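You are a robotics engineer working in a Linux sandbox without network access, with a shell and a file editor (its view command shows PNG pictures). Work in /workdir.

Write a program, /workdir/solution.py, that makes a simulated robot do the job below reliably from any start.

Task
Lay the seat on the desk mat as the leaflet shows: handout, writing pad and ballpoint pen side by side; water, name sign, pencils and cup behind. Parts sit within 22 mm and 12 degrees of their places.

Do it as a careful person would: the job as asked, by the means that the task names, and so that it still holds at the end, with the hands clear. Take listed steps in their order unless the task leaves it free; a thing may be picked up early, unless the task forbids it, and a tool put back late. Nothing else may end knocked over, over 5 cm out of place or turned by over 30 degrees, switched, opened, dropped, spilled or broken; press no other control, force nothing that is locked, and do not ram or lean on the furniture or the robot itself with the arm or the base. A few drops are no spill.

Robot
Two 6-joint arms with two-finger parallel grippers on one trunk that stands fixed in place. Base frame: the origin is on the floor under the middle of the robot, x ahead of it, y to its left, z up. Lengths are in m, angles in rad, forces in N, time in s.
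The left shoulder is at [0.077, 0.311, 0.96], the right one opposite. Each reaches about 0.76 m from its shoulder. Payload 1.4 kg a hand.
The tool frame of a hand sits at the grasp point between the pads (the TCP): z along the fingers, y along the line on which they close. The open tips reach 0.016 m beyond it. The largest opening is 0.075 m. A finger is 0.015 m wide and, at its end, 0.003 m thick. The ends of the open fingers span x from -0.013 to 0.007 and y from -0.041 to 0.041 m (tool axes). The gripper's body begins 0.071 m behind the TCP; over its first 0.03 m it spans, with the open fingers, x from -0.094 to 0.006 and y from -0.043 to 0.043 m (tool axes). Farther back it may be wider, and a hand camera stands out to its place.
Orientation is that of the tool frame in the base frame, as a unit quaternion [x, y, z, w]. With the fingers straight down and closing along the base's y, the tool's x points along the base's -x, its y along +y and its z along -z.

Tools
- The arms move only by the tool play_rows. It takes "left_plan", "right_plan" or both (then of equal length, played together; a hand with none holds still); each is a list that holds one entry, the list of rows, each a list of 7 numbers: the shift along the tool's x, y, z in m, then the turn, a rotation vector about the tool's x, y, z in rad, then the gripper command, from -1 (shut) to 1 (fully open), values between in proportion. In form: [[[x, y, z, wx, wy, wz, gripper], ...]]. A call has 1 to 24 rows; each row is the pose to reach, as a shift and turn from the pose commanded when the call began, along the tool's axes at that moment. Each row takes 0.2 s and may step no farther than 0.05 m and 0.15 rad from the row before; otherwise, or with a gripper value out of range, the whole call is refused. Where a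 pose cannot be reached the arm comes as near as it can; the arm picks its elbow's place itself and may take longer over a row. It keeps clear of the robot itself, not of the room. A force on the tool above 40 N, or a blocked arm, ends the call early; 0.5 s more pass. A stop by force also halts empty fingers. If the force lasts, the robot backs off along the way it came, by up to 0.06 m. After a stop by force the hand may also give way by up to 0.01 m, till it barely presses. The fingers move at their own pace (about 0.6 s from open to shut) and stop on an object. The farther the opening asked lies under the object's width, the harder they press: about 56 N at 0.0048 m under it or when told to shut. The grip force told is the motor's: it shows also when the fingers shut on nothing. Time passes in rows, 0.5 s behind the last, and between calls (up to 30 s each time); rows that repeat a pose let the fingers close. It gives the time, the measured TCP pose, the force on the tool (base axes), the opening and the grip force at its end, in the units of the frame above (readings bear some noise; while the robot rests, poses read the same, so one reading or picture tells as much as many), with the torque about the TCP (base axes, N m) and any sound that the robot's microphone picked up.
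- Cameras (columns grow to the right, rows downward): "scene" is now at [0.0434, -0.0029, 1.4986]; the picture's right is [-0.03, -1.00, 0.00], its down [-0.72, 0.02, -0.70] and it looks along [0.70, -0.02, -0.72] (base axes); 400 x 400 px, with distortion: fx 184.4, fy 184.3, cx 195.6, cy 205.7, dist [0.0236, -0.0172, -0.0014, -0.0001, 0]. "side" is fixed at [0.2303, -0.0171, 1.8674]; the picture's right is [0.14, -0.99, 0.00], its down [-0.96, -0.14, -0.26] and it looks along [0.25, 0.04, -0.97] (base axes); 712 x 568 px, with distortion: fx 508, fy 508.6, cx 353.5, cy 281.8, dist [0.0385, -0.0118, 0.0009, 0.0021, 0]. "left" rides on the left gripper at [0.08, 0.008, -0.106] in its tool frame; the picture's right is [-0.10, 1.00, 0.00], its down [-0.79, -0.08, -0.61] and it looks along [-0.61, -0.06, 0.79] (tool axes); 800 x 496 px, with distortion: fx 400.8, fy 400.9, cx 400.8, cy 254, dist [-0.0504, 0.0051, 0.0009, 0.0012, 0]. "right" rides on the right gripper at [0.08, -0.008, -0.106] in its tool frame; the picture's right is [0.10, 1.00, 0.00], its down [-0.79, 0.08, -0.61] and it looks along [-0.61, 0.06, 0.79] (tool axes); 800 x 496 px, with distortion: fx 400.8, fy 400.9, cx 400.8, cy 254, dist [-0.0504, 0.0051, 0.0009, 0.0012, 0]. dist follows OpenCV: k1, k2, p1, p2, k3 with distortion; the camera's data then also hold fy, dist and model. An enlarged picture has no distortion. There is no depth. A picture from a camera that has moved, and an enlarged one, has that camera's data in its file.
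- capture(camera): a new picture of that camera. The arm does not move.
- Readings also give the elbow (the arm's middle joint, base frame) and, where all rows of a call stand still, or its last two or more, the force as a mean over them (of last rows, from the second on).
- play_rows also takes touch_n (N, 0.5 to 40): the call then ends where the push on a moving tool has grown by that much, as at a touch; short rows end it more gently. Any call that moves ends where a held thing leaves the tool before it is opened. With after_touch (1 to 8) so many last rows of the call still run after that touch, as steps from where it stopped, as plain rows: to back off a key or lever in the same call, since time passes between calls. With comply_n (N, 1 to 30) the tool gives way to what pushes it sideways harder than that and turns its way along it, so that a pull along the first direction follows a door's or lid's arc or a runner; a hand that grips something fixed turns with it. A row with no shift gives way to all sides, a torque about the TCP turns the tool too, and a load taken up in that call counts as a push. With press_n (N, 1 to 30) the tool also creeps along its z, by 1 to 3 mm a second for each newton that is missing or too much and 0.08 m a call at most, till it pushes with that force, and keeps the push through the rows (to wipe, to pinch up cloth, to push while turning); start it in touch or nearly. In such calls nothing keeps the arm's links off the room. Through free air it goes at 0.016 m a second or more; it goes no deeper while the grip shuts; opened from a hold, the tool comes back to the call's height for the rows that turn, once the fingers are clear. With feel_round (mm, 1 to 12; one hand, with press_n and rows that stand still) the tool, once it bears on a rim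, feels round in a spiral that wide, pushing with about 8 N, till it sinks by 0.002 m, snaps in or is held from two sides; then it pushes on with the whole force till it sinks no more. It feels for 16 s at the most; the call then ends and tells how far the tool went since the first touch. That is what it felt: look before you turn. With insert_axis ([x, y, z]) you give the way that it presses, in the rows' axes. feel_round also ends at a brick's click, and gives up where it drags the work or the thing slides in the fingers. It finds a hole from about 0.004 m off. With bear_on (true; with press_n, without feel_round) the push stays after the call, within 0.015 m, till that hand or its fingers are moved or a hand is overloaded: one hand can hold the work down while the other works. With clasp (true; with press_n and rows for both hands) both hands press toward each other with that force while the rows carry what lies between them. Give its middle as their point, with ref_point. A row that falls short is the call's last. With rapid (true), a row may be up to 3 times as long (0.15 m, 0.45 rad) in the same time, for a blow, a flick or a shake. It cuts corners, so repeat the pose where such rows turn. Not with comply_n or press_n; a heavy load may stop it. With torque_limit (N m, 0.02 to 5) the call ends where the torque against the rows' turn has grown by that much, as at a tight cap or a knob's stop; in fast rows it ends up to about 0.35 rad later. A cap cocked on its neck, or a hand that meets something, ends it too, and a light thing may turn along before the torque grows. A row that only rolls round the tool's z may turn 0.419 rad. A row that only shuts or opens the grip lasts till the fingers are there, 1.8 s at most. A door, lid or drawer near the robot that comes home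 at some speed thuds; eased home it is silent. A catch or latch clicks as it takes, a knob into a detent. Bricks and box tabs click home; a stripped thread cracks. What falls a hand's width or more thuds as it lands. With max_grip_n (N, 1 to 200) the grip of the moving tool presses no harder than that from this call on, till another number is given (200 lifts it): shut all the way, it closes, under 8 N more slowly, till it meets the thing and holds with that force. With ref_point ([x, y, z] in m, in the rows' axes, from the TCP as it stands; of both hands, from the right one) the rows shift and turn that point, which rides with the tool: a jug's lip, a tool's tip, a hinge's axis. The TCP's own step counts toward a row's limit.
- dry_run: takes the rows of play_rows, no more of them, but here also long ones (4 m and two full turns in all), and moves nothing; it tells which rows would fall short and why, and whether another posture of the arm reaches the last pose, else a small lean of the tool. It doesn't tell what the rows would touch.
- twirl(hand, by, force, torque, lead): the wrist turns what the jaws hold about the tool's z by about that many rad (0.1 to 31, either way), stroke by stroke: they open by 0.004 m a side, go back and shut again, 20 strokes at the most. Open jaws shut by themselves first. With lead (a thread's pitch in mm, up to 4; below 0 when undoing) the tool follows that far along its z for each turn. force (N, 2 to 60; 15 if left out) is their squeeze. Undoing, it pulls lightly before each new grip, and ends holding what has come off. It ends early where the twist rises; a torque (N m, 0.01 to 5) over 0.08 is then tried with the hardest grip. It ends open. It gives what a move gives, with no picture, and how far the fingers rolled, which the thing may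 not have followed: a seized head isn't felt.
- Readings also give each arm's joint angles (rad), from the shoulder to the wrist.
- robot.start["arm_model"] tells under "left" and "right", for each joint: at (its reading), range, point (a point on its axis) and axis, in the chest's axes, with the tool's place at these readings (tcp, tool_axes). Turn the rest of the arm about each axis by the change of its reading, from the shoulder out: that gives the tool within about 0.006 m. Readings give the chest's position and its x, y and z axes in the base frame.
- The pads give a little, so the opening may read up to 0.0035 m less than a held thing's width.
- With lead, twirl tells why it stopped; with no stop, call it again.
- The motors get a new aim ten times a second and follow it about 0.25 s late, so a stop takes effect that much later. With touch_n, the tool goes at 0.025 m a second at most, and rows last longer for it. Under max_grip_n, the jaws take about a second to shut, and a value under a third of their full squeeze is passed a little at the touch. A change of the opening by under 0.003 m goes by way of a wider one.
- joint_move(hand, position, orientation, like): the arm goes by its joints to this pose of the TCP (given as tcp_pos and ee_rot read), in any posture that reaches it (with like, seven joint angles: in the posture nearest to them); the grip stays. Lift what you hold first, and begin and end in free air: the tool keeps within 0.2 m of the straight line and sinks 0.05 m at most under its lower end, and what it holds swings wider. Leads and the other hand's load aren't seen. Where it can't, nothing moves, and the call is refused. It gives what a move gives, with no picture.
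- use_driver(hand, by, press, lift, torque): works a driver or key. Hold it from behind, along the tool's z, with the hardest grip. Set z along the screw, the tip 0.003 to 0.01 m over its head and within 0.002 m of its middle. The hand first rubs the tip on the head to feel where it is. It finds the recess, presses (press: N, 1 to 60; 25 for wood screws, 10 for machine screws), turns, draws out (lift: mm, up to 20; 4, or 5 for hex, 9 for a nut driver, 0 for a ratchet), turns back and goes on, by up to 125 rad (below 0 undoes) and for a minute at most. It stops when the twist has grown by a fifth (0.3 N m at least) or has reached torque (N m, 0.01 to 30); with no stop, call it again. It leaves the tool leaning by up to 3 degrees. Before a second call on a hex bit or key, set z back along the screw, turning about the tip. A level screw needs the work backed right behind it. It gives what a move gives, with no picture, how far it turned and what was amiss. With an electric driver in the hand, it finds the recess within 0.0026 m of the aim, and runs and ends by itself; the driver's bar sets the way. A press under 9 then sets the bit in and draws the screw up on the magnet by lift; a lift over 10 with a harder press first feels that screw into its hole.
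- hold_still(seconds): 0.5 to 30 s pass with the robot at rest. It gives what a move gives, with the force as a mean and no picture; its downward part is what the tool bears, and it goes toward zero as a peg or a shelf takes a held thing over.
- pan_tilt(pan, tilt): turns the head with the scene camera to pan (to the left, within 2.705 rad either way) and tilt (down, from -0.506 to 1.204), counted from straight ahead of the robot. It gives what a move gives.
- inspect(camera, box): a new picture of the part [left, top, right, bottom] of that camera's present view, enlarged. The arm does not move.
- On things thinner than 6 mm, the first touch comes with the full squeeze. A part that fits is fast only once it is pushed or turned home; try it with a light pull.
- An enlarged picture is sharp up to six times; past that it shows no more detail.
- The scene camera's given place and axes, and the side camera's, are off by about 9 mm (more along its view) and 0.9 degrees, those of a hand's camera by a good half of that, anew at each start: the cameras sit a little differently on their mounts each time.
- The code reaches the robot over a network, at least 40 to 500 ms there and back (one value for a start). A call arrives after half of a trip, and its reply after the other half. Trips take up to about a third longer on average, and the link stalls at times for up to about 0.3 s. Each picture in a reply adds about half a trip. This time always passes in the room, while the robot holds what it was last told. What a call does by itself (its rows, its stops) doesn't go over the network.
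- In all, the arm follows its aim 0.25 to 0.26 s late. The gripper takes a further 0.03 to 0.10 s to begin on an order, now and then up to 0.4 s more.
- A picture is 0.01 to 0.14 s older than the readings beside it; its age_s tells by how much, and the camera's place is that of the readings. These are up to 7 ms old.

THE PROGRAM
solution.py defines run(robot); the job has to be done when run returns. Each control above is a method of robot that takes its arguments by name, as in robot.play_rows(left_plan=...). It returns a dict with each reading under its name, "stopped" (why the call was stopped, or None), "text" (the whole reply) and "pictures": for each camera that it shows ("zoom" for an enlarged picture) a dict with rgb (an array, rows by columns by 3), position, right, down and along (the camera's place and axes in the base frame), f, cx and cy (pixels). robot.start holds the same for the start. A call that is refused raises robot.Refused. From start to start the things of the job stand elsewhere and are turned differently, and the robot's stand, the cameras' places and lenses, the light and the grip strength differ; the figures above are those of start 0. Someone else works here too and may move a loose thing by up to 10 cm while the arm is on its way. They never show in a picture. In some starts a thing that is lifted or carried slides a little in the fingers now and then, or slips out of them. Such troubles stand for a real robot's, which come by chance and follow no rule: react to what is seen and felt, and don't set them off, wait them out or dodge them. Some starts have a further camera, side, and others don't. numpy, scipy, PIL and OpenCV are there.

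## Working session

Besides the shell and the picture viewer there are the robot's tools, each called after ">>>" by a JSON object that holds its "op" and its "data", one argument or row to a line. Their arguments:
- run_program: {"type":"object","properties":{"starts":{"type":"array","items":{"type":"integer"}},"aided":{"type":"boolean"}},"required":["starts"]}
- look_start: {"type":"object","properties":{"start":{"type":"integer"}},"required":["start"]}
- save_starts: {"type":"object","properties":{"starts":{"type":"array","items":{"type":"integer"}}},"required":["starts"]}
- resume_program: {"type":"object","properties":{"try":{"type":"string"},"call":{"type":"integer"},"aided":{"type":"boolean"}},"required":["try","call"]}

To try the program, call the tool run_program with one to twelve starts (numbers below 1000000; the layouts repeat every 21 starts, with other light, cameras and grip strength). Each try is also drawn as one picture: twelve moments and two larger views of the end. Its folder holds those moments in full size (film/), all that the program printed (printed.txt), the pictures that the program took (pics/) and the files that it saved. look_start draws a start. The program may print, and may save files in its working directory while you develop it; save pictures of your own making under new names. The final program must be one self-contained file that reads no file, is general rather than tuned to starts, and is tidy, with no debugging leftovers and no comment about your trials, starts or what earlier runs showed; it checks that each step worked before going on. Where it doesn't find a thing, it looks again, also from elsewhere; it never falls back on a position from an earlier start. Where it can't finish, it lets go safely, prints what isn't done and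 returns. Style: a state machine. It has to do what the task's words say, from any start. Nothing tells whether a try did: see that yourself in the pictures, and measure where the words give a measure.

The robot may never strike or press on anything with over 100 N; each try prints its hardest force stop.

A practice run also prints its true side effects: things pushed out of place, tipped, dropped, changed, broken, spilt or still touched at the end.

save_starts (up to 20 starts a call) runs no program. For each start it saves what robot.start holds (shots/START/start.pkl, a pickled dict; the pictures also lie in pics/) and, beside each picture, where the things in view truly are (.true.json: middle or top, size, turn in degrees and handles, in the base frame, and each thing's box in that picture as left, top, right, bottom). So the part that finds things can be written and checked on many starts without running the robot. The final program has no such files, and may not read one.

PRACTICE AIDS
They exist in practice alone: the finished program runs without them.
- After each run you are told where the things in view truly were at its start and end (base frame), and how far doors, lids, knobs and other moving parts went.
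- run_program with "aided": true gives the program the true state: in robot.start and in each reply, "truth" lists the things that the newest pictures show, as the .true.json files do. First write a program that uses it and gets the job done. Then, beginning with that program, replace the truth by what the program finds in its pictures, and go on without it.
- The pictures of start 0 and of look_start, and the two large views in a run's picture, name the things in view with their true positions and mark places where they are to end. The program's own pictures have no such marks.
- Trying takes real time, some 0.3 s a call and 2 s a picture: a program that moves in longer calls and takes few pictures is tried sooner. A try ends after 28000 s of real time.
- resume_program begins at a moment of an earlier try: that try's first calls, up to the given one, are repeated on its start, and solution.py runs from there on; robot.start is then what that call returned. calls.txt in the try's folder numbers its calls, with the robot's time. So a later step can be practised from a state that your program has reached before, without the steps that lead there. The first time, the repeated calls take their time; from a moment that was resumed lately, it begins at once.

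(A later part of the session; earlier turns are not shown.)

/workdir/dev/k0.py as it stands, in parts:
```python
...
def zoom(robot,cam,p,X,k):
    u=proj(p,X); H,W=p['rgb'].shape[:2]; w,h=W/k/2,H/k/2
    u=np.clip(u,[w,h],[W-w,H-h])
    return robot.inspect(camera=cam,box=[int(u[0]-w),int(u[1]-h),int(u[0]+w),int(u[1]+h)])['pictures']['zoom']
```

View /workdir/pics/a.png

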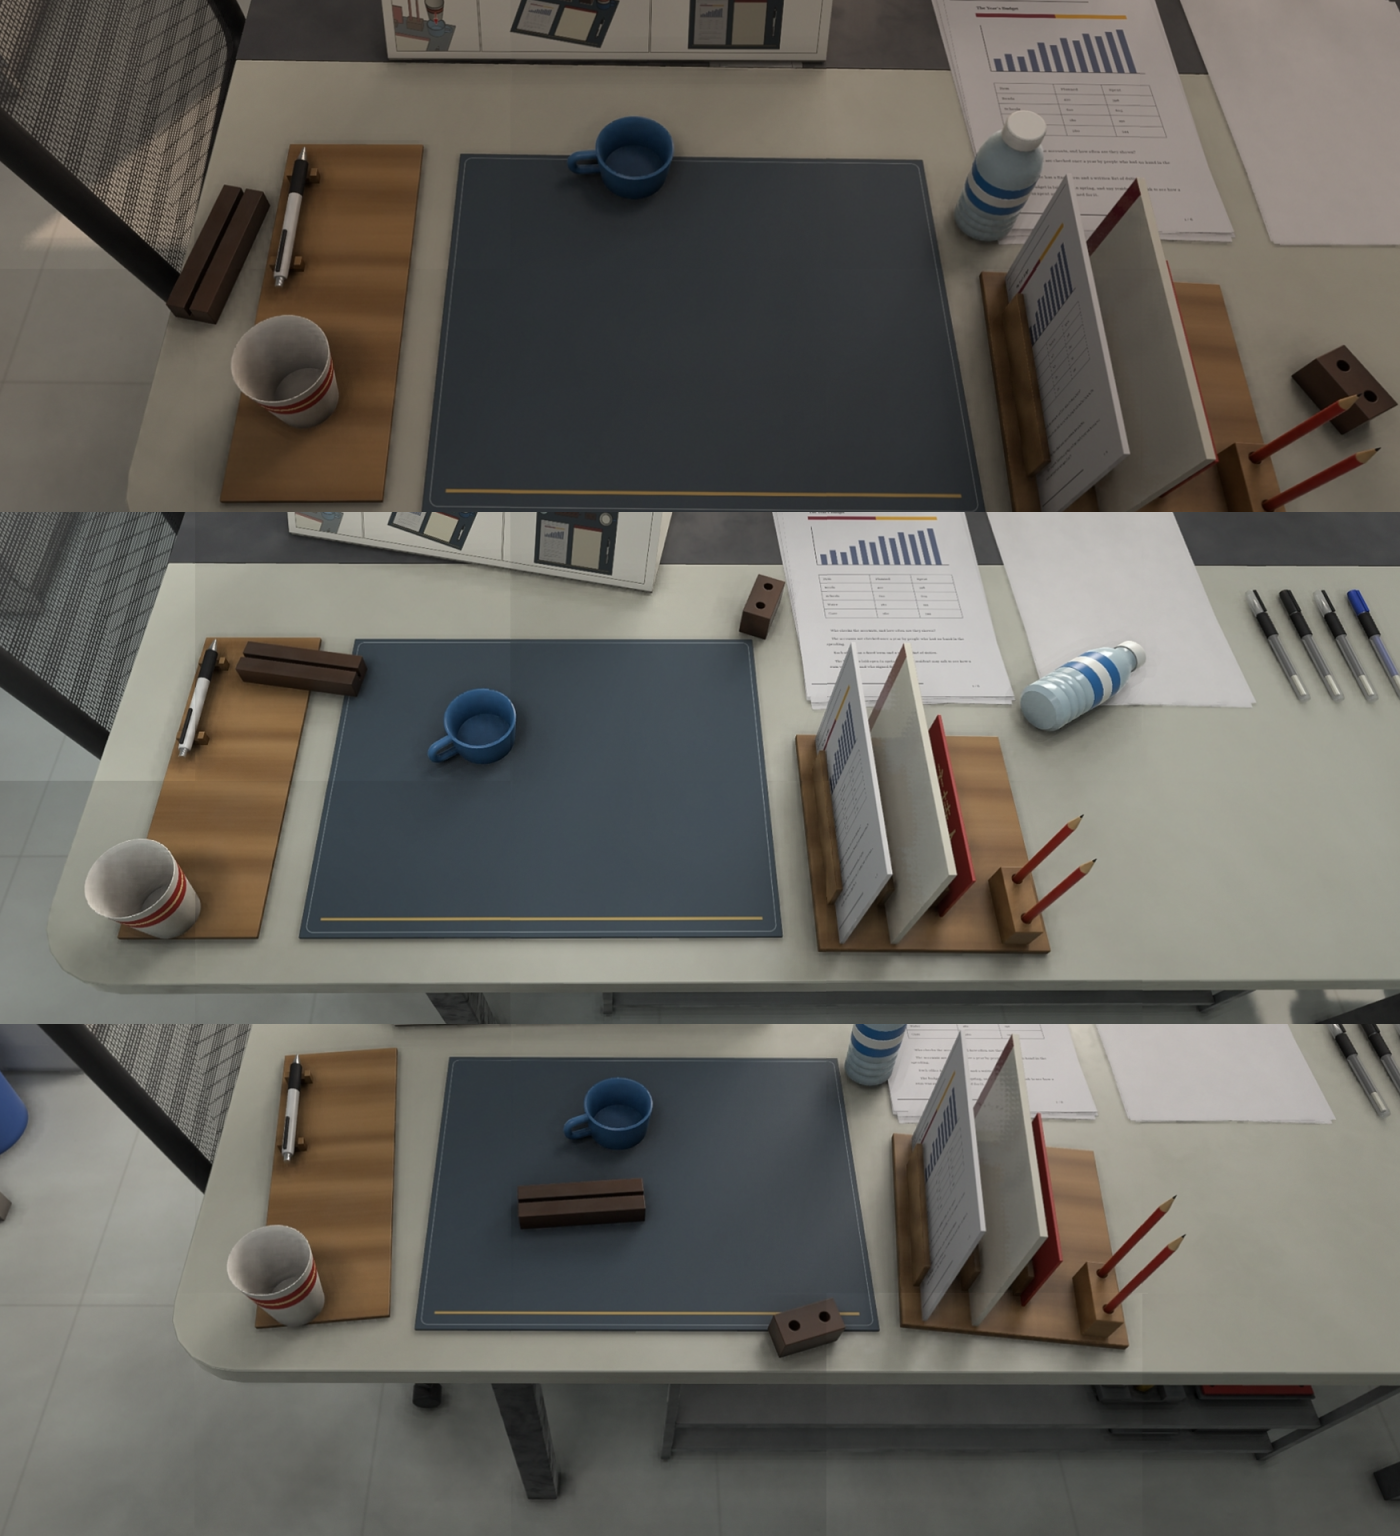

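```bash
cd /workdir; mkdir -p src
cat > src/10_base.py <<'E'
"""Lay a conference seat on the desk mat, in the order of the leaflet.

The world frame is the mat's: origin on the table under its middle, x away from
the robot, y to the left, z up. Lengths are in metres unless they are scaled by MM.
"""
import itertools
from dataclasses import dataclass

import cv2
import numpy as np
from scipy.ndimage import maximum_filter1d, uniform_filter1d
from scipy.optimize import least_squares
from scipy.spatial import ConvexHull
from scipy.spatial.transform import Rotation

MM = 0.001
DEG = np.pi / 180
UP = np.array([0.0, 0.0, 1.0])


# ---------------------------------------------------------------- rigid geometry

def pose(position=(0, 0, 0), rotation=np.eye(3)):
    position, rotation = np.asarray(position, float), np.asarray(rotation, float)
    T = np.zeros(np.broadcast_shapes(position.shape[:-1], rotation.shape[:-2]) + (4, 4))
    T[..., :3, :3], T[..., :3, 3], T[..., 3, 3] = rotation, position, 1
    return T


def turn(axis, angle):
    """Rotation(s) about the axis 'x', 'y' or 'z', as poses."""
    k = "xyz".index(axis)
    i, j = (k + 1) % 3, (k + 2) % 3
    T = np.zeros(np.shape(angle) + (4, 4))
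    T[..., k, k] = T[..., 3, 3] = 1
    T[..., i, i] = T[..., j, j] = np.cos(angle)
    T[..., j, i] = np.sin(angle)
    T[..., i, j] = -T[..., j, i]
    return T


def inv(T):
    R = np.swapaxes(T[..., :3, :3], -1, -2)
    return pose(-(R @ T[..., :3, 3:])[..., 0], R)


def from_twist(twist):
    twist = np.array(twist, float)
    return pose(twist[..., :3], Rotation.from_rotvec(twist[..., 3:]).as_matrix())


def to_twist(T):
    return np.concatenate([T[..., :3, 3], Rotation.from_matrix(T[..., :3, :3]).as_rotvec()], -1)


def carry(T, points):
    """Points (n, 3) or one point, moved by the pose(s) T."""
    points = np.asarray(points, float)
    if points.ndim == 1:
        return T[..., :3, :3] @ points + T[..., :3, 3]
    return points @ np.swapaxes(T[..., :3, :3], -1, -2) + T[..., None, :3, 3]


def norm(v):
    return np.sqrt(np.sum(np.square(v), axis=-1))


def unit(v):
    return v / np.maximum(norm(v), 1e-12)[..., None]


def raised(T, height):
    return pose(np.multiply.outer(height, UP)) @ T


def yaw_of(T, axis=0):
    return np.arctan2(T[..., 1, axis], T[..., 0, axis])


def apart(A, B):
    """Distance and angle between poses."""
    twist = to_twist(inv(A) @ B)
    return norm(twist[..., :3]), norm(twist[..., 3:])


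def between(A, B, fractions):
    return A @ from_twist(np.multiply.outer(fractions, to_twist(inv(A) @ B)))


def grid(*axes):
    return np.stack(np.meshgrid(*axes, indexing="ij"), -1).reshape(-1, len(axes))


class Solid:
    """A convex body, given by its corners."""

    def __init__(self, corners, colour=None, planes=None):
        self.corners, self.colour = np.asarray(corners, float), colour
        if planes is None:
            planes = np.unique(ConvexHull(self.corners).equations.round(6), axis=0)
        self.planes = planes
        self.low, self.high = self.corners.min(0), self.corners.max(0)

    def at(self, T, grown=0.0):
        return Solid(carry(T, self.corners), self.colour, self.planes @ inv(T) - [0, 0, 0, grown])

    def distance(self, points):
        return (points @ self.planes[:, :3].T + self.planes[:, 3]).max(-1)

    def hides(self, points, eye):
        """Whether the body lies between each point and the eye."""
        here = points @ self.planes[:, :3].T + self.planes[:, 3] + 0.15 * MM
        there = self.planes[:, :3] @ eye + self.planes[:, 3]
        with np.errstate(divide="ignore", invalid="ignore"):
            cross = here / (here - there)
        enter = np.where(here > there, cross, 0).max(1, initial=0)
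        leave = np.where(here < there, cross, 1).min(1, initial=1)
        return enter < leave


def box(x, y, z, colour=None):
    return Solid(grid(x, y, z) * MM, colour)


def ring(radius, z, sides=32):
    angles = np.arange(sides) * 2 * np.pi / sides
    radius = radius * 2 / (1 + np.cos(np.pi / sides))
    return np.stack([radius * np.cos(angles), radius * np.sin(angles), np.full(sides, z)], 1) * MM


def turned(profile, colour=None, sides=16):
    """The convex body of revolution about z through the (radius, z) pairs."""
    return Solid(np.vstack([ring(r, z, sides) for r, z in profile]), colour)


def bands(start, *rest, sides=32):
    """A stack of coloured cones: (radius, z), then (radius, z, colour) for the top of each."""
    rims = [start] + [band[:2] for band in rest]
    return [turned(rims[i:i + 2], band[2], sides) for i, band in enumerate(rest)]


def clearance(centres, radii, solids, limit=0.03):
    """Least distance, up to the limit, from each set of balls (..., n, 3) to the solids."""
    flat = centres.reshape(-1, 3)
    radii = np.broadcast_to(radii, centres.shape[:-1]).ravel()
    gap = np.full(len(flat), limit)
    low, high = flat.T - radii - limit, flat.T + radii + limit
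    for solid in solids:
        near = np.flatnonzero((low[2] < solid.high[2]) & (low[1] < solid.high[1]) & (high[1] > solid.low[1]))
        near = near[(low[0, near] < solid.high[0]) & (high[0, near] > solid.low[0])]
        if len(near):
            gap[near] = np.minimum(gap[near], solid.distance(flat[near]) - radii[near])
    return gap.reshape(centres.shape[:-1]).min(-1)


E
cat > src/20_shapes.py <<'E'
# ---------------------------------------------------------------- what the things look like

# Ranges of brightness, red over green and blue over green: logarithms, relative to the table.
COLOURS = {
    "any": [(-9, 9), (-9, 9), (-9, 9)],
    "mat": [(-1.5, -0.4), (-0.3, -0.02), (0.05, 0.35)],
    "walnut": [(-2.2, -0.3), (0.08, 0.4), (-0.14, 0.1)],
    "oak": [(-1.3, 0.0), (0.17, 0.5), (-0.6, -0.2)],
    "red": [(-1.7, -0.2), (0.55, 1.8), (-0.4, 0.25)],
    "blue": [(-1.7, 0.1), (-1.3, -0.3), (0.2, 0.75)],
    "water": [(-0.7, 0.5), (-0.32, -0.04), (0.04, 0.3)],
    "white": [(-0.7, 0.7), (-0.06, 0.12), (-0.1, 0.18)],
    "black": [(-2.6, -0.7), (-0.1, 0.1), (-0.1, 0.16)],
}
COLOUR_NAMES = list(COLOURS)
COLOUR_RANGES = np.array(list(COLOURS.values()), np.float32)


class Shape:
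    """A thing's look (coloured convex skins, round holes) and its bulk (solids).

    Edge points carry the normals of their two faces, so that any view can tell
    which of them are outline and which are visible creases.
    """

    def __init__(self, skins, solids=None, holes=(), spacing=4 * MM):
        self.skins, self.solids = skins, solids or skins
        corners = np.vstack([skin.corners for skin in skins])
        self.middle = (corners.min(0) + corners.max(0)) / 2
        self.radius = norm(corners - self.middle).max()
        edges, spots = [], []
        for skin in skins:
            hull = ConvexHull(skin.corners)
            colour = COLOUR_NAMES.index(skin.colour or "any")
            edges += [(*edge, colour) for edge in self._edge_points(hull, spacing)]
            spots += [(*spot, colour) for spot in self._face_points(hull, 1.5 * spacing)]
        for x, radius, z in holes:
            for point in ring(radius, z, 16):
                edges.append((point + [x * MM, 0, 0], unit(np.cross(UP, point)), UP, UP, True, 0))
        self.edge, self.tangent, self.face_a, self.face_b, self.sharp, self.edge_colour = map(np.array, zip(*edges))
        self.spot, self.spot_normal, self.spot_colour = map(np.array, zip(*spots))

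    @staticmethod
    def _edge_points(hull, spacing):
        for face, neighbours in enumerate(hull.neighbors):
            for corner, other in enumerate(neighbours):
                a, b = hull.equations[[face, other], :3]
                if other > face and a @ b < 0.9999:
                    start, end = hull.points[np.delete(hull.simplices[face], corner)]
                    count = max(1, round(norm(end - start) / spacing))
                    for t in (np.arange(count) + 0.5) / count:
                        yield start + t * (end - start), unit(end - start), a, b, a @ b < 0.6

    @staticmethod
    def _face_points(hull, spacing):
        corners = hull.points[hull.simplices]
        areas = np.cumsum(norm(np.cross(corners[:, 1] - corners[:, 0], corners[:, 2] - corners[:, 0])) / 2)
        faces = np.searchsorted(areas, np.arange(0, areas[-1], spacing ** 2))
        for face, weights in zip(faces, np.random.default_rng(0).dirichlet([1, 1, 1], len(faces))):
            yield weights @ corners[face], hull.equations[face, :3]


MAT = Shape([box((-165, 165), (-210, 210), (0, 3), "mat")], spacing=8 * MM)
BOARD = Shape([box((-165, 165), (-60, 60), (0, 5), "oak")], spacing=6 * MM)
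BOARD.solids = BOARD.skins + [box((x - 5, x + 5), (27, 55), (5, 17)) for x in (35, 125)]
SORTER_SLOTS = {"handout": 80, "pad": 35, "plate": -10}
SORTER_HOLES = [(-92, -70), (-56, -70)]
SORTER = Shape([box((-110, 110), (-100, 100), (0, 8), "oak"), box((-107, -41), (-83, -57), (8, 43), "oak")],
               spacing=5 * MM)
SORTER.solids = SORTER.skins + [box((-75, 75), (y - 11, y + 11), (8, 43)) for y in SORTER_SLOTS.values()]
HANDOUT = Shape([box((-105, 105), (-74, 74), (0, 4), "white")], spacing=6 * MM)
PAD = Shape([box((-105, 90), (-74, 74), (0, 6), "white"), box((90, 105), (-74, 74), (0, 6), "red")],
            [box((-105, 105), (-74, 74), (0, 6))], spacing=6 * MM)
PEN = Shape(bands((3, 0), (3, 9, "any"), sides=16)
            + bands((5.3, 9), (5.3, 90, "white"), sides=16) + bands((5.8, 90), (5.8, 123, "black"), sides=16)
            + bands((4.6, 123), (0.8, 141, "any"), sides=16),
            [turned([(5.6, 0), (5.6, 123), (1, 141)])], spacing=3 * MM)
FOOT = Shape([box((-60, 60), y, (0, 22), "walnut") for y in ((-18, -2.5), (2.5, 18))],
             [box((-60, 60), (-18, 18), (0, 22))])
PLATE = Shape([box((-80, 80), (-1.5, 1.5), (0, 80), "red")])
BOTTLE = Shape(bands((22, 0), (25, 4, "water"), (25.4, 46, "water"), (25.4, 59, "blue"), (25.4, 70, "white"),
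                     (25.4, 82, "blue"), (25, 92, "water"), (20, 107, "water"), (12.5, 117, "water"))
               + bands((14.5, 120), (14.5, 133.5, "white")),
               [turned([(25.4, 0), (25.4, 92), (20, 107), (12.5, 117)]), turned([(14.5, 117), (14.5, 134)])])
BLOCK = Shape([box((-28, 28), (-15, 15), (0, 34), "walnut")], holes=[(-14, 5.3, 34), (14, 5.3, 34)], spacing=3 * MM)
PENCIL = Shape(bands((3.6, 0), (3.6, 130, "red"), (0.4, 146, "any"), sides=16),
               [turned([(3.6, 0), (3.6, 130), (0.4, 146)], sides=8)], spacing=3 * MM)
HOLDER = Shape(bands((28.5, 0), (33, 36, "blue"))
               + [Solid([(x * MM, y * MM, z * MM) for y in (-4, 4) for x, z in
                         ((30, 7), (33, 33), (52, 33), (59, 29), (62, 21), (59, 12), (51, 7))], "blue")],
               holes=[(0, 30, 36)])
CUP = Shape(bands((23.5, 0), (28.8, 40, "white"), (30.7, 55, "red"), (33.5, 76, "white")),
            [turned([(23.5, 0), (33.5, 76)])])


E
cat > src/30_vision.py <<'E'
# ---------------------------------------------------------------- fitting shapes to pictures

TABLE_GREY = 150.0
BLACK_LEVEL = 12.0


def colour_match(pixels, colours):
    """How well (0 to 1) pixels of a View lie within the ranges of these colour numbers."""
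    red, green, blue = np.moveaxis(pixels, -1, 0)
    ranges = COLOUR_RANGES[colours]
    miss = 0
    for k, (value, soft) in enumerate((((red + green + blue) / 3, 0.25), (red - green, 0.07), (blue - green, 0.07))):
        miss = np.maximum(miss, np.maximum(ranges[..., k, 0] - value, value - ranges[..., k, 1]) / soft)
    return np.nan_to_num(np.clip(1 - miss, 0, 1))


class View:
    """A picture with its camera's pose in the world; pixels are logarithms of the colour over the table's."""

    def __init__(self, picture, camera, table_colour=TABLE_GREY, blockers=()):
        balanced = picture["rgb"] * np.float32(TABLE_GREY / table_colour)
        self.image = np.log((balanced + BLACK_LEVEL) / (TABLE_GREY + BLACK_LEVEL)).astype(np.float32)
        self.camera, self.blockers = camera, list(blockers)
        self.focal = np.array([picture["f"], picture.get("fy", picture["f"])])
        self.centre = np.array([picture["cx"], picture["cy"]]) - 0.5
        self.dist = np.array(picture.get("dist", np.zeros(5)), float)
        self.size = np.array(self.image.shape[1::-1])

    @property
    def eye(self):
        return self.camera[:3, 3]

    def project(self, points):
        local = (points - self.eye) @ self.camera[:3, :3]
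        depth = np.maximum(local[..., 2], 1e-3)
        x, y = local[..., 0] / depth, local[..., 1] / depth
        if self.dist.any():
            k1, k2, p1, p2, k3 = self.dist
            x, y = np.clip(x, -4, 4), np.clip(y, -4, 4)
            r = np.minimum(x * x + y * y, 2.5)
            scale = 1 + r * (k1 + r * (k2 + r * k3))
            x, y = (x * scale + 2 * p1 * x * y + p2 * (r + 2 * x * x),
                    y * scale + 2 * p2 * x * y + p1 * (r + 2 * y * y))
        return np.stack([x, y], -1) * self.focal + self.centre

    def on_level(self, pixels, height):
        """Where the rays through the pixels meet the level plane at this height."""
        flat = ((pixels - self.centre) / self.focal).reshape(-1, 1, 2)
        flat = cv2.undistortPoints(flat, np.eye(3), self.dist)[:, 0]
        rays = np.c_[flat, np.ones(len(flat))] @ self.camera[:3, :3].T
        return self.eye + rays * ((height - self.eye[2]) / np.minimum(rays[:, 2:], -1e-6))

    def sample(self, pixels):
        """Colours at pixels (..., 2); NaN outside the picture."""
        flat = pixels.reshape(-1, 2).astype(np.float32)
        rows = np.pad(flat, ((0, 1024 - len(flat) % 1024), (0, 0))).reshape(-1, 1024, 2)
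        values = cv2.remap(self.image, rows, None, cv2.INTER_LINEAR, borderValue=(np.nan,) * 3)
        return values.reshape(-1, 3)[:len(flat)].reshape(pixels.shape[:-1] + (3,))

    def sees(self, points, solids=()):
        pixels = self.project(points)
        seen = np.all((pixels > 3) & (pixels < self.size - 4), axis=1)
        for solid in itertools.chain(self.blockers, solids):
            seen[seen] = ~solid.hides(points[seen], self.eye)
        return seen


class Outline:
    """The edge points of a shape that a view shows, and the picture's edges across them."""

    def __init__(self, shape, T, view, others):
        to_eye = carry(inv(T), view.eye) - shape.edge
        front_a, front_b = (np.sum(to_eye * face, 1) > 0 for face in (shape.face_a, shape.face_b))
        chosen = np.flatnonzero((front_a != front_b) | (front_a & shape.sharp))
        for skin in shape.skins:
            chosen = chosen[~skin.hides(shape.edge[chosen], carry(inv(T), view.eye))]
        self.possible = len(chosen)
        chosen = chosen[view.sees(carry(T, shape.edge[chosen]), others)]
        self.view, self.local = view, shape.edge[chosen]
        self.rim = (front_a != front_b)[chosen]
        self.colour = np.where(self.rim, shape.edge_colour[chosen], 0)
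        self.points = carry(T, self.local)
        self.pixels = view.project(self.points)
        self.scale = view.focal[0] / np.maximum((self.points - view.eye) @ view.camera[:3, 2], 0.02)
        self.along = unit(view.project(carry(T, self.local + 1e-4 * shape.tangent[chosen])) - self.pixels)
        outward = view.project(carry(T, self.local + 1e-4 * (shape.face_a + shape.face_b)[chosen])) - self.pixels
        normal = self.along[:, ::-1] * [1, -1]
        self.normal = normal * np.where(np.sum(normal * outward, 1) < 0, -1, 1)[:, None]

    def strength(self, reach):
        """Edge strength at the offsets -reach..reach (pixels), less where the colour inside is wrong."""
        steps = np.arange(-reach - 3, reach + 4)
        lines = self.pixels[:, None] + self.normal[:, None] * steps[:, None]
        profile = sum(self.view.sample(lines + side * self.along[:, None]) for side in (-1.5, 0, 1.5)) / 3
        change = np.nan_to_num(norm(profile[:, 4:-2] - profile[:, 2:-4]))
        inside = colour_match(profile, self.colour[:, None])
        return change, 0.3 + 0.7 * np.maximum(inside[:, :-6], inside[:, 1:-5])

    def slopes(self, frame):
        """Pixels that each point moves across its edge for a twist of the shape in this frame."""
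        moved = carry(frame @ from_twist(1e-5 * np.eye(6)) @ inv(frame), self.points)
        return np.sum((self.view.project(moved) - self.pixels) * self.normal, -1).T / 1e-5

    def nearest_edges(self, width):
        """Offset (pixels) and contrast of the likeliest edge near each point."""
        width = np.maximum(width * self.scale, 1.5)
        reach = int(min(2 * width.max(), 30)) + 1
        change, fitting = self.strength(reach)
        before, peak, after = change[:, :-2], change[:, 1:-1], change[:, 2:]
        steps = np.arange(1 - reach, reach)
        merit = ((peak >= before) & (peak > after)) * peak / (peak + 0.3) * fitting[:, 1:-1]
        best = np.argmax(merit * np.exp(-0.5 * (steps / width[:, None]) ** 2), 1)
        at = np.arange(len(best)), best
        fine = 0.5 * (before[at] - after[at]) / np.minimum(before[at] - 2 * peak[at] + after[at], -1e-6)
        return steps[best] + np.clip(fine, -0.5, 0.5), np.where(merit[at] > 0, peak[at] * fitting[:, 1:-1][at], 0)


@dataclass
class Fit:
    pose: np.ndarray
    edges: float = 0.0      # share of the visible outline that lies on an edge of the picture
    colour: float = 0.0     # share of the visible surface that has the right colour
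    seen: float = 0.0       # share of the edges that nothing hides
    information: np.ndarray = None

    @property
    def quality(self):
        return self.edges * self.colour * min(1.0, self.seen / 0.25)


def best_twist(outlines, frame, search):
    """The twist, on a grid within +-search, that lays the outlines on the most edges."""
    counts = np.where(search > 0, {1: 81, 2: 41, 3: 21}.get(np.count_nonzero(search), 11), 1)
    twists = grid(*[np.linspace(-half, half, count) for half, count in zip(search, counts)])
    score = 0
    for outline in outlines:
        slopes = outline.slopes(frame)
        travel = np.abs(slopes) * search
        reach = int(min(travel.sum(1).max(), 150)) + 2
        change, fitting = outline.strength(reach)
        merit = change ** 2 / (change ** 2 + 0.15 ** 2) * fitting * np.where(outline.rim, 1, 0.5)[:, None]
        blur = 2 * int(np.median(travel.max(1)) / counts.max() + 0.5) + 1
        merit = uniform_filter1d(maximum_filter1d(merit, blur, axis=1), blur + 2, axis=1)
        merit[:, [0, -1]] = 0
        some = np.arange(0, len(merit), len(merit) // 300 + 1)
        offsets = np.clip(np.rint(twists @ slopes[some].T).astype(int) + reach, 0, 2 * reach)
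        score = score + merit[some, offsets].mean(1)
    return twists[np.argmax(score - 0.01 * norm(twists / np.maximum(search, 1e-9)) ** 2)]


def surface_match(shape, T, views, others):
    """How well the visible surface has its colours, each colour counting alike."""
    matches, colours = [], []
    for view in views:
        eye = carry(inv(T), view.eye)
        facing = np.flatnonzero(np.sum(unit(eye - shape.spot) * shape.spot_normal, 1) > 0.2)
        facing = facing[view.sees(carry(T, shape.spot[facing]), [skin.at(T) for skin in shape.skins] + others)]
        colours.append(shape.spot_colour[facing])
        matches.append(colour_match(view.sample(view.project(carry(T, shape.spot[facing]))), colours[-1]))
    matches, colours = np.concatenate(matches), np.concatenate(colours)
    shares = [matches[colours == c].mean() for c in set(colours) if c and np.sum(colours == c) > 2]
    return float(np.mean(shares)) if shares else 0.7


def fit_shape(shape, T, views, others, frame, search, sigma):
    """Fit a shape near pose T to the views' edges.

    search and sigma are twists in the given frame: how far to look, and how far the pose may give afterwards.
    """
    search, sigma = np.asarray(search, float), np.asarray(sigma, float)
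    given = np.zeros(6)
    for width in ([None] if search.any() else []) + [2 * MM, 1.2 * MM, 0.7 * MM, 0.5 * MM]:
        outlines = [Outline(shape, T, view, others) for view in views]
        seen = max(len(outline.points) / max(outline.possible, 1) for outline in outlines)
        outlines = [outline for outline in outlines if outline.rim.sum() >= 8]
        if not outlines:
            return Fit(T)
        if width is None:
            step = best_twist(outlines, frame, search)
        else:
            slopes = np.vstack([outline.slopes(frame) for outline in outlines])
            offset, contrast = np.hstack([outline.nearest_edges(width) for outline in outlines])
            scale = np.hstack([outline.scale for outline in outlines])
            step = np.zeros(6)
            for _ in range(5):
                miss = (offset - slopes @ step) / np.maximum(0.6 * width * scale, 0.6)
                weight = contrast ** 2 / (contrast ** 2 + 0.12 ** 2) / (1 + miss ** 2) ** 2
                information = slopes.T * weight @ slopes
                step = np.linalg.solve(information + np.diag(sigma ** -2.0),
                                       slopes.T @ (weight * offset) - given / sigma ** 2)
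            given += step
        T = frame @ from_twist(step) @ inv(frame) @ T
        frame = frame @ from_twist(step)
    on_edge = (np.abs(offset - slopes @ step) < np.maximum(0.8 * MM * scale, 1.2)) * np.clip(contrast / 0.08, 0, 1)
    edges = on_edge[np.hstack([outline.rim for outline in outlines])].mean()
    return Fit(T, float(edges), surface_match(shape, T, views, others), seen, information)


def mat_border(offset):
    """Points all round the mat, this far outside its edge."""
    half = MAT.skins[0].high
    t = np.linspace(-0.95, 0.95, 24)
    sides = [np.c_[np.full(24, s * (half[0] + offset)), t * half[1]] for s in (-1, 1)]
    sides += [np.c_[t * half[0], np.full(24, s * (half[1] + offset))] for s in (-1, 1)]
    return np.c_[np.vstack(sides), np.full(96, half[2])]


def likeliest_mat(view, poses, offset):
    """The one of the poses at which the picture is dark inside the mat's edge and light outside."""
    inside, outside = (view.sample(view.project(carry(poses, mat_border(side * offset)))).mean(-1) for side in (-1, 1))
    return poses[np.argmax(np.nan_to_num(np.clip(outside - inside, -0.2, 0.6)).sum(1))]


def locate_camera(view, others, slack):
    """Correct the view's camera pose, which may be turned by up to slack, on the mat's edges."""
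    guess = np.eye(4)
    if slack > 2 * DEG:
        angles = np.arange(-slack, slack, 1.1 * DEG)
        twists = grid([0], [0], [0], angles, angles, angles)
        guess = likeliest_mat(view, view.camera @ from_twist(twists) @ inv(view.camera), 14 * MM)
    for search in ([0, 0, 0.012, 0.02, 0.02, 0.02], np.zeros(6)):
        fit = fit_shape(MAT, guess, [view], others, view.camera, search, [0.008] * 3 + [0.02] * 3)
        guess = fit.pose
    view.camera = inv(fit.pose) @ view.camera
    return fit


def table_colour(picture, camera):
    """The table's red, green and blue round the mat."""
    view = View(picture, camera)
    samples = view.sample(view.project(mat_border(15 * MM)))
    samples = samples[np.isfinite(samples[:, 0])]
    samples = samples[samples.mean(1) >= np.percentile(samples.mean(1), 30)]
    return np.exp(np.median(samples, 0)) * (TABLE_GREY + BLACK_LEVEL) - BLACK_LEVEL


def stated_camera(picture):
    axes = np.stack([picture["right"], picture["down"], picture["along"]], 1)
    return pose(picture["position"], Rotation.from_matrix(axes).as_matrix())


def stitch(tiles):
    """One picture from enlarged pictures of the same camera."""
    focal = tiles[0]["f"]
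    boxes = np.array([(np.array([0, 0, *tile["rgb"].shape[1::-1]]) - [tile["cx"], tile["cy"]] * 2) * focal / tile["f"]
                      for tile in tiles])
    corner = boxes[:, :2].min(0)
    width, height = np.ceil(boxes[:, 2:].max(0) - corner).astype(int)
    whole = np.full((height, width, 3), np.nan, np.float32)
    for tile, place in zip(tiles, boxes):
        scale = focal / tile["f"]
        warp = np.c_[scale * np.eye(2), place[:2] - corner + (scale - 1) / 2]
        part = cv2.warpAffine(tile["rgb"].astype(np.float32), warp, (width, height), borderValue=(np.nan,) * 3)
        np.copyto(whole, part, where=np.isfinite(part))
    return {"rgb": whole, "f": focal, "cx": -corner[0], "cy": -corner[1]}


E
cat > dev/lib.py <<'E'
import glob,json,pickle,sys,time,os
for _f in sorted(glob.glob('/workdir/src/*.py')): exec(compile(open(_f).read(),_f,'exec'))
np.set_printoptions(suppress=True,linewidth=200,precision=2)
def load(f):
    p=json.load(open(f[:-4]+'.json')); p={k:np.array(v) if isinstance(v,list) else v for k,v in p.items()}; p['rgb']=cv2.imread(f)[...,::-1].copy(); return p
def show(view,items,size=400,pad=25):
    O=[Outline(s,T,view,o) for s,T,o in items]; U=np.vstack([o.pixels for o in O]+[view.project(carry(T,s.middle))[None] for s,T,o in items])
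    c=(U.min(0)+U.max(0))/2; k=size/((U.max(0)-U.min(0)).max()+2*pad)
    im=np.nan_to_num(np.exp(view.image)*162-12); im=(np.clip(im/255,0,1)**.7*255).astype('u1')[...,::-1]
    im=cv2.warpAffine(im,np.c_[k*np.eye(2),size/2-k*c],(size,size),flags=cv2.INTER_CUBIC)
    for o in O:
        for u,r in zip(o.pixels,o.rim): cv2.circle(im,tuple((((u-c)*k+size/2)*16).astype(int)),14,(0,255,0) if r else (0,255,255),-1,cv2.LINE_AA,4)
    return im
def sheet(ims,f='pics/a.png',n=4):
    ims=list(ims)+[ims[0]*0]*(-len(ims)%n); cv2.imwrite('/workdir/'+f,np.vstack([np.hstack(ims[i:i+n]) for i in range(0,len(ims),n)]))
def truth(s):
    T={}
    for t in json.load(open(f'/workdir/shots/{s%21}/pics/000_scene.true.json'))['things']:
        n=t['name'].split()[-1]; n={'booklet':'handout','handout':'paper'}.get(n,n); T[n+'2' if n in T else n]=t
    b=T['sorter']['centre']; m=np.array([round((b[0]+.052)/.05)*.05+.005,round((b[1]+.315)/.05)*.05+.025,.75])
    return T,m
E
cat > dev/t1.py <<'E'
from lib import *
Tr,m=truth(0); d='runs/004_start0/pics/'
p=load(d+'000_side.png'); cam=pose(-m)@stated_camera(p); tc=table_colour(p,cam); v=View(p,cam,tc); f=locate_camera(v,[],3*DEG); print(f.edges,f.colour,f.seen,to_twist(f.pose)*1e3,tc)
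Z=[load(f) for f in sorted(glob.glob(d+'*zoom.png'))]
p=load(d+'000_scene.png'); cam=pose(-m)@stated_camera(p); tc2=table_colour(p,cam); v2=View(stitch(Z[1::2]),cam,tc2); f=locate_camera(v2,[],3*DEG); print(f.edges,f.colour,f.seen,to_twist(f.pose)*1e3,tc2)
ims=[];ims2=[]
for n,sh,i,R in [('pen',PEN,0,turn('z',3*DEG)@turn('y',90*DEG)),('foot',FOOT,1,turn('z',90*DEG)),('bottle',BOTTLE,3,np.eye(4)),('block',BLOCK,4,turn('z',-33*DEG)),('pencil',PENCIL,5,np.eye(4)),('holder',HOLDER,7,turn('z',113*DEG)),('cup',CUP,8,turn('y',-8*DEG)),('sorter',SORTER,5,turn('z',-2*DEG))]:
    T=pose(Tr[n]['centre']-m)@R@pose(-sh.middle); w=View(Z[2*i],v.camera,tc); t=time.time()
    f=fit_shape(sh,T,[w,v2],[],pose(carry(T,sh.middle)),[.008,.008,0,0,0,.1],[.01,.01,.003,.1,.1,.1])
    print(n,round(f.edges,2),round(f.colour,2),round(f.seen,2),(carry(f.pose,sh.middle)-carry(T,sh.middle))*1e3,to_twist(f.pose@inv(T))[3:]/DEG,round(time.time()-t,2))
    ims.append(show(w,[(sh,f.pose,[])],440)); ims2.append(show(v2,[(sh,f.pose,[])],440,8))
sheet(ims+[ims2[i] for i in (2,5,6,7)])
E
python dev/t1.py
```

```text
0.9819984872765998 0.923394501209259 1.0 [ 0.61 -8.83  4.12 -3.88 -0.35 -7.74] [141.   143.66 141.67]
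0.9637428465004555 0.8917186856269836 1.0 [  5.55 -11.45 -11.82 -14.95  -7.57  -2.92] [142.44 143.09 138.67]
pen 0.68 0.67 1.0 [-0.09 -1.14  1.46] [1.68 0.28 0.44] 0.05
foot 0.86 0.9 1.0 [-0.43 -0.73  4.14] [-0.72 -0.1  -0.33] 0.06
bottle 0.53 0.7 1.0 [0.47 1.76 1.55] [-0.12  0.13  0.85] 0.07
block 0.76 0.81 1.0 [ 2.49 -0.39 -8.06] [0.47 0.32 0.06] 0.04
pencil 0.56 0.51 1.0 [ 1.98 -8.83  0.95] [-0.94 -0.57  0.29] 0.04
holder 0.77 0.92 1.0 [-1.09  0.54  4.7 ] [ 0.78 -1.31 -0.94] 0.04
cup 0.65 0.4 1.0 [-0.82  0.73  3.19] [ 2.53 -0.43  5.82] 0.04
sorter 0.63 0.46 1.0 [ 0.37 -5.23  1.84] [ 0.55 -0.62  0.16] 0.05
```

View /workdir/pics/a.png

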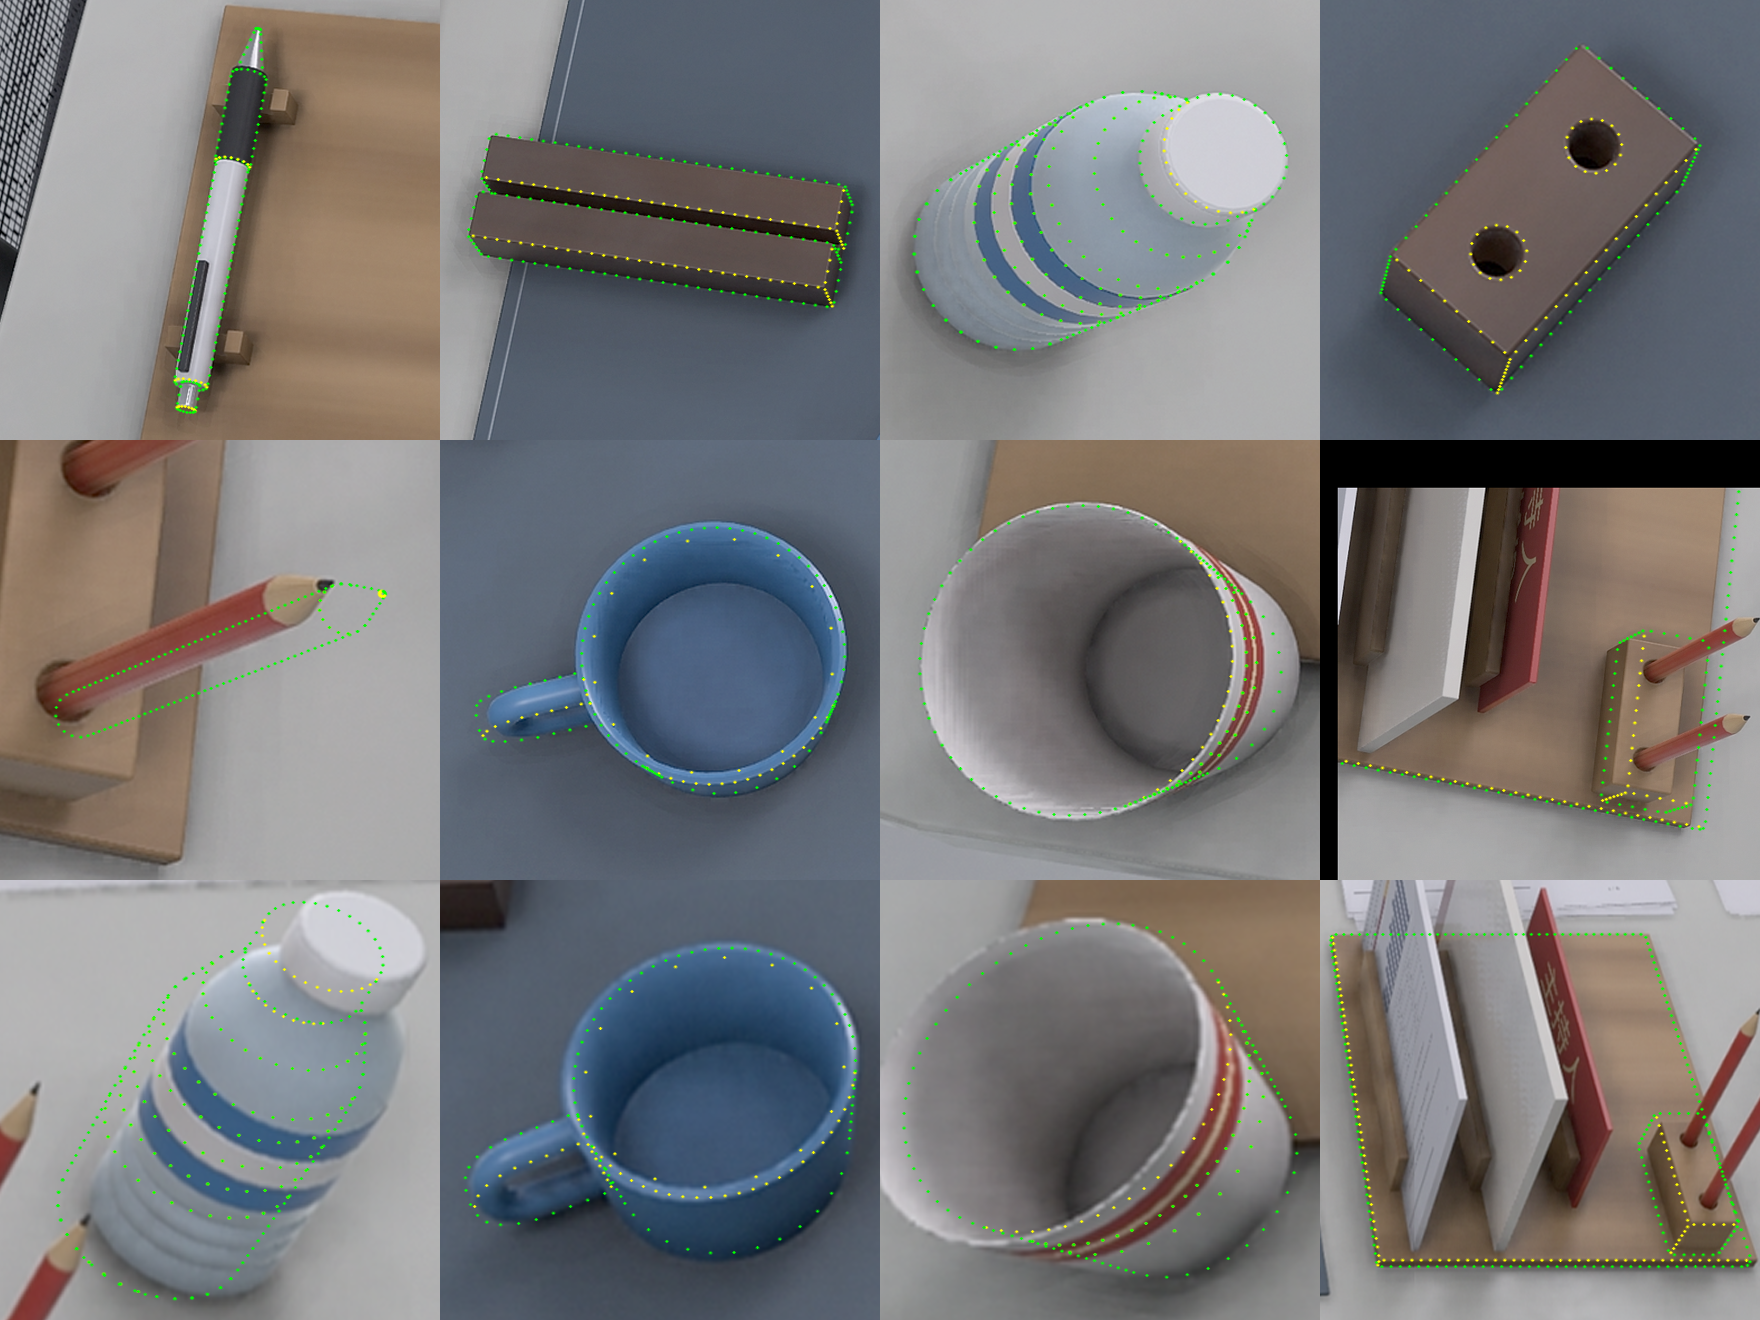

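```bash
cd /workdir; cat > dev/t2.py <<'E'
from lib import *
def nominal(n,Tr,m):
    t=Tr[n]; y=t['yaw']*DEG
    sh={'pen':PEN,'foot':FOOT,'bottle':BOTTLE,'block':BLOCK,'pencil':PENCIL,'pencil2':PENCIL,'holder':HOLDER,'cup':CUP,'sorter':SORTER,'board':BOARD,'plate':PLATE,'pad':PAD,'handout':HANDOUT}[n]
    R=turn('z',y); c=np.array(t['centre'])-m
    if n=='pen': R=turn('z',y-90*DEG)@turn('y',90*DEG)
    if n in('sorter','board'): R=turn('z',y+90*DEG); c[2]=sh.middle[2]
    if n in('pad','handout'): R=turn('z',Tr['plate']['yaw']*DEG)@turn('x',-90*DEG)
    if n=='bottle' and t['tilt']>45: R=turn('z',y+90*DEG)@turn('y',90*DEG)
    return sh,pose(c)@R@pose(-sh.middle)
if __name__=='__main__':
  for d,s in (('004_start0',0),('007_start4',4),('007_start112',112),('007_start1010',1010),('006_start16',16),('006_start1009',1009)):
    Tr,m=truth(s); Z=[load(f) for f in sorted(glob.glob(f'runs/{d}/pics/*zoom.png'))]; Z=[z for z in Z if z['rgb'].shape[0]==400]
    cam=pose(-m)@stated_camera(Z[0]); p=stitch(Z); v=View(p,cam,table_colour(p,cam)); f=locate_camera(v,[],3*DEG); f=locate_camera(v,[],0)
    print(s,round(f.edges,2),to_twist(inv(cam)@v.camera)*1e3,np.sqrt(np.diag(np.linalg.inv(f.information)))*1e3)
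    o=Outline(MAT,np.eye(4),v,[]); off,c=o.nearest_edges(.001); print('  res',np.percentile(off[o.rim],[10,25,50,75,90]))
    out=''
    for n in ('pen','board','cup','foot','block','holder','sorter','pad','bottle'):
        sh,T=nominal(n,Tr,m); f=fit_shape(sh,T,[v],[],pose(carry(T,sh.middle)),[.012,.012,0,0,0,.05],[.01,.01,1e-5,1e-4,1e-4,.1])
        out+=f'{n} {((carry(f.pose,sh.middle)-carry(T,sh.middle))*1e3)[:2].round(1)} '
    print('  ',out)
E
python dev/t2.py
```

```text
0 0.95 [  1.32 -10.52 -10.2   -8.04 -12.48   8.09] [2.27 1.05 0.45 1.1  2.29 0.95]
  res [-0.39 -0.06  0.02  0.07  0.15]
   pen [3.2 6.4] board [4.  6.6] cup [-2.6  8.4] foot [2.6 4. ] block [ 1.8 -2.9] holder [2.8 0.5] sorter [ 0.6 -5.4] pad [ 4.4 -7.4] bottle [ 3.3 -9.7] 
4 0.95 [  4.86   0.62  -9.22   7.09  10.54 -10.83] [1.64 0.94 0.34 1.1  1.84 0.66]
  res [-0.21 -0.11  0.    0.09  0.16]
   pen [-0.4 -0.4] board [ 0.6 -0.1] cup [ 0.9 -0.8] foot [0.7 0.1] block [-0.4  0.4] holder [ 1.6 -0.7] sorter [ 0.  -0.3] pad [ 0.5 -0.6] bottle [-0.4  0.9] 
112 0.96 [-13.4   -2.53   5.95   0.39  12.43   2.81] [2.01 1.04 0.44 1.21 2.28 0.78]
  res [-0.63 -0.1  -0.03  0.05  0.13]
   pen [2.5 5.6] board [2.5 5.2] cup [2.4 5.7] foot [3.3 4.6] block [ 4.2 -0.4] holder [3.2 2. ] sorter [ 0.7 -0.6] pad [ 1.1 -1.3] bottle [ 2.6 -3.7] 
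1010 0.96 [  3.69   2.5    2.78 -17.26   3.25  -1.32] [1.72 0.88 0.45 1.   1.85 0.63]
  res [-0.09 -0.06 -0.01  0.03  0.08]
   pen [-0.8  1.1] board [0.6 1.2] cup [-0.4  1.4] foot [-1.  -1.2] block [-3.8 -4.2] holder [ 0.6 -2.3] sorter [-2.2 -4.5] pad [ 0.2 -6. ] bottle [ 0.9 -3.3] 
16 0.93 [ -0.74   8.67 -22.92   9.37  -1.58   2.63] [1.72 0.84 0.31 0.98 1.89 0.63]
  res [-0.12 -0.04  0.01  0.1   0.17]
   pen [-0.9  0.3] board [-0.2  0.3] cup [-0.1  0.2] foot [ 0.3 -0.1] block [ 0.1 -0.2] holder [-1.7 -1.4] sorter [ 0.4 -0.7] pad [-0.5 -0.8] bottle [-0.1 -0.5] 
1009 0.88 [ 11.96   6.96 -10.81  25.31 -17.09 -14.47] [2.25 1.03 0.43 1.2  2.5  0.78]
  res [-0.56 -0.1   0.05  0.24  0.63]
   pen [2.3 3.2] board [1.8 1.6] cup [-5.9  0.9] foot [1.  1.9] block [ 0.6 -0.3] holder [1.8 1.2] sorter [ 0.4 -0.3] pad [-0.  -0.8] bottle [ 1.3 -0.5] 
```

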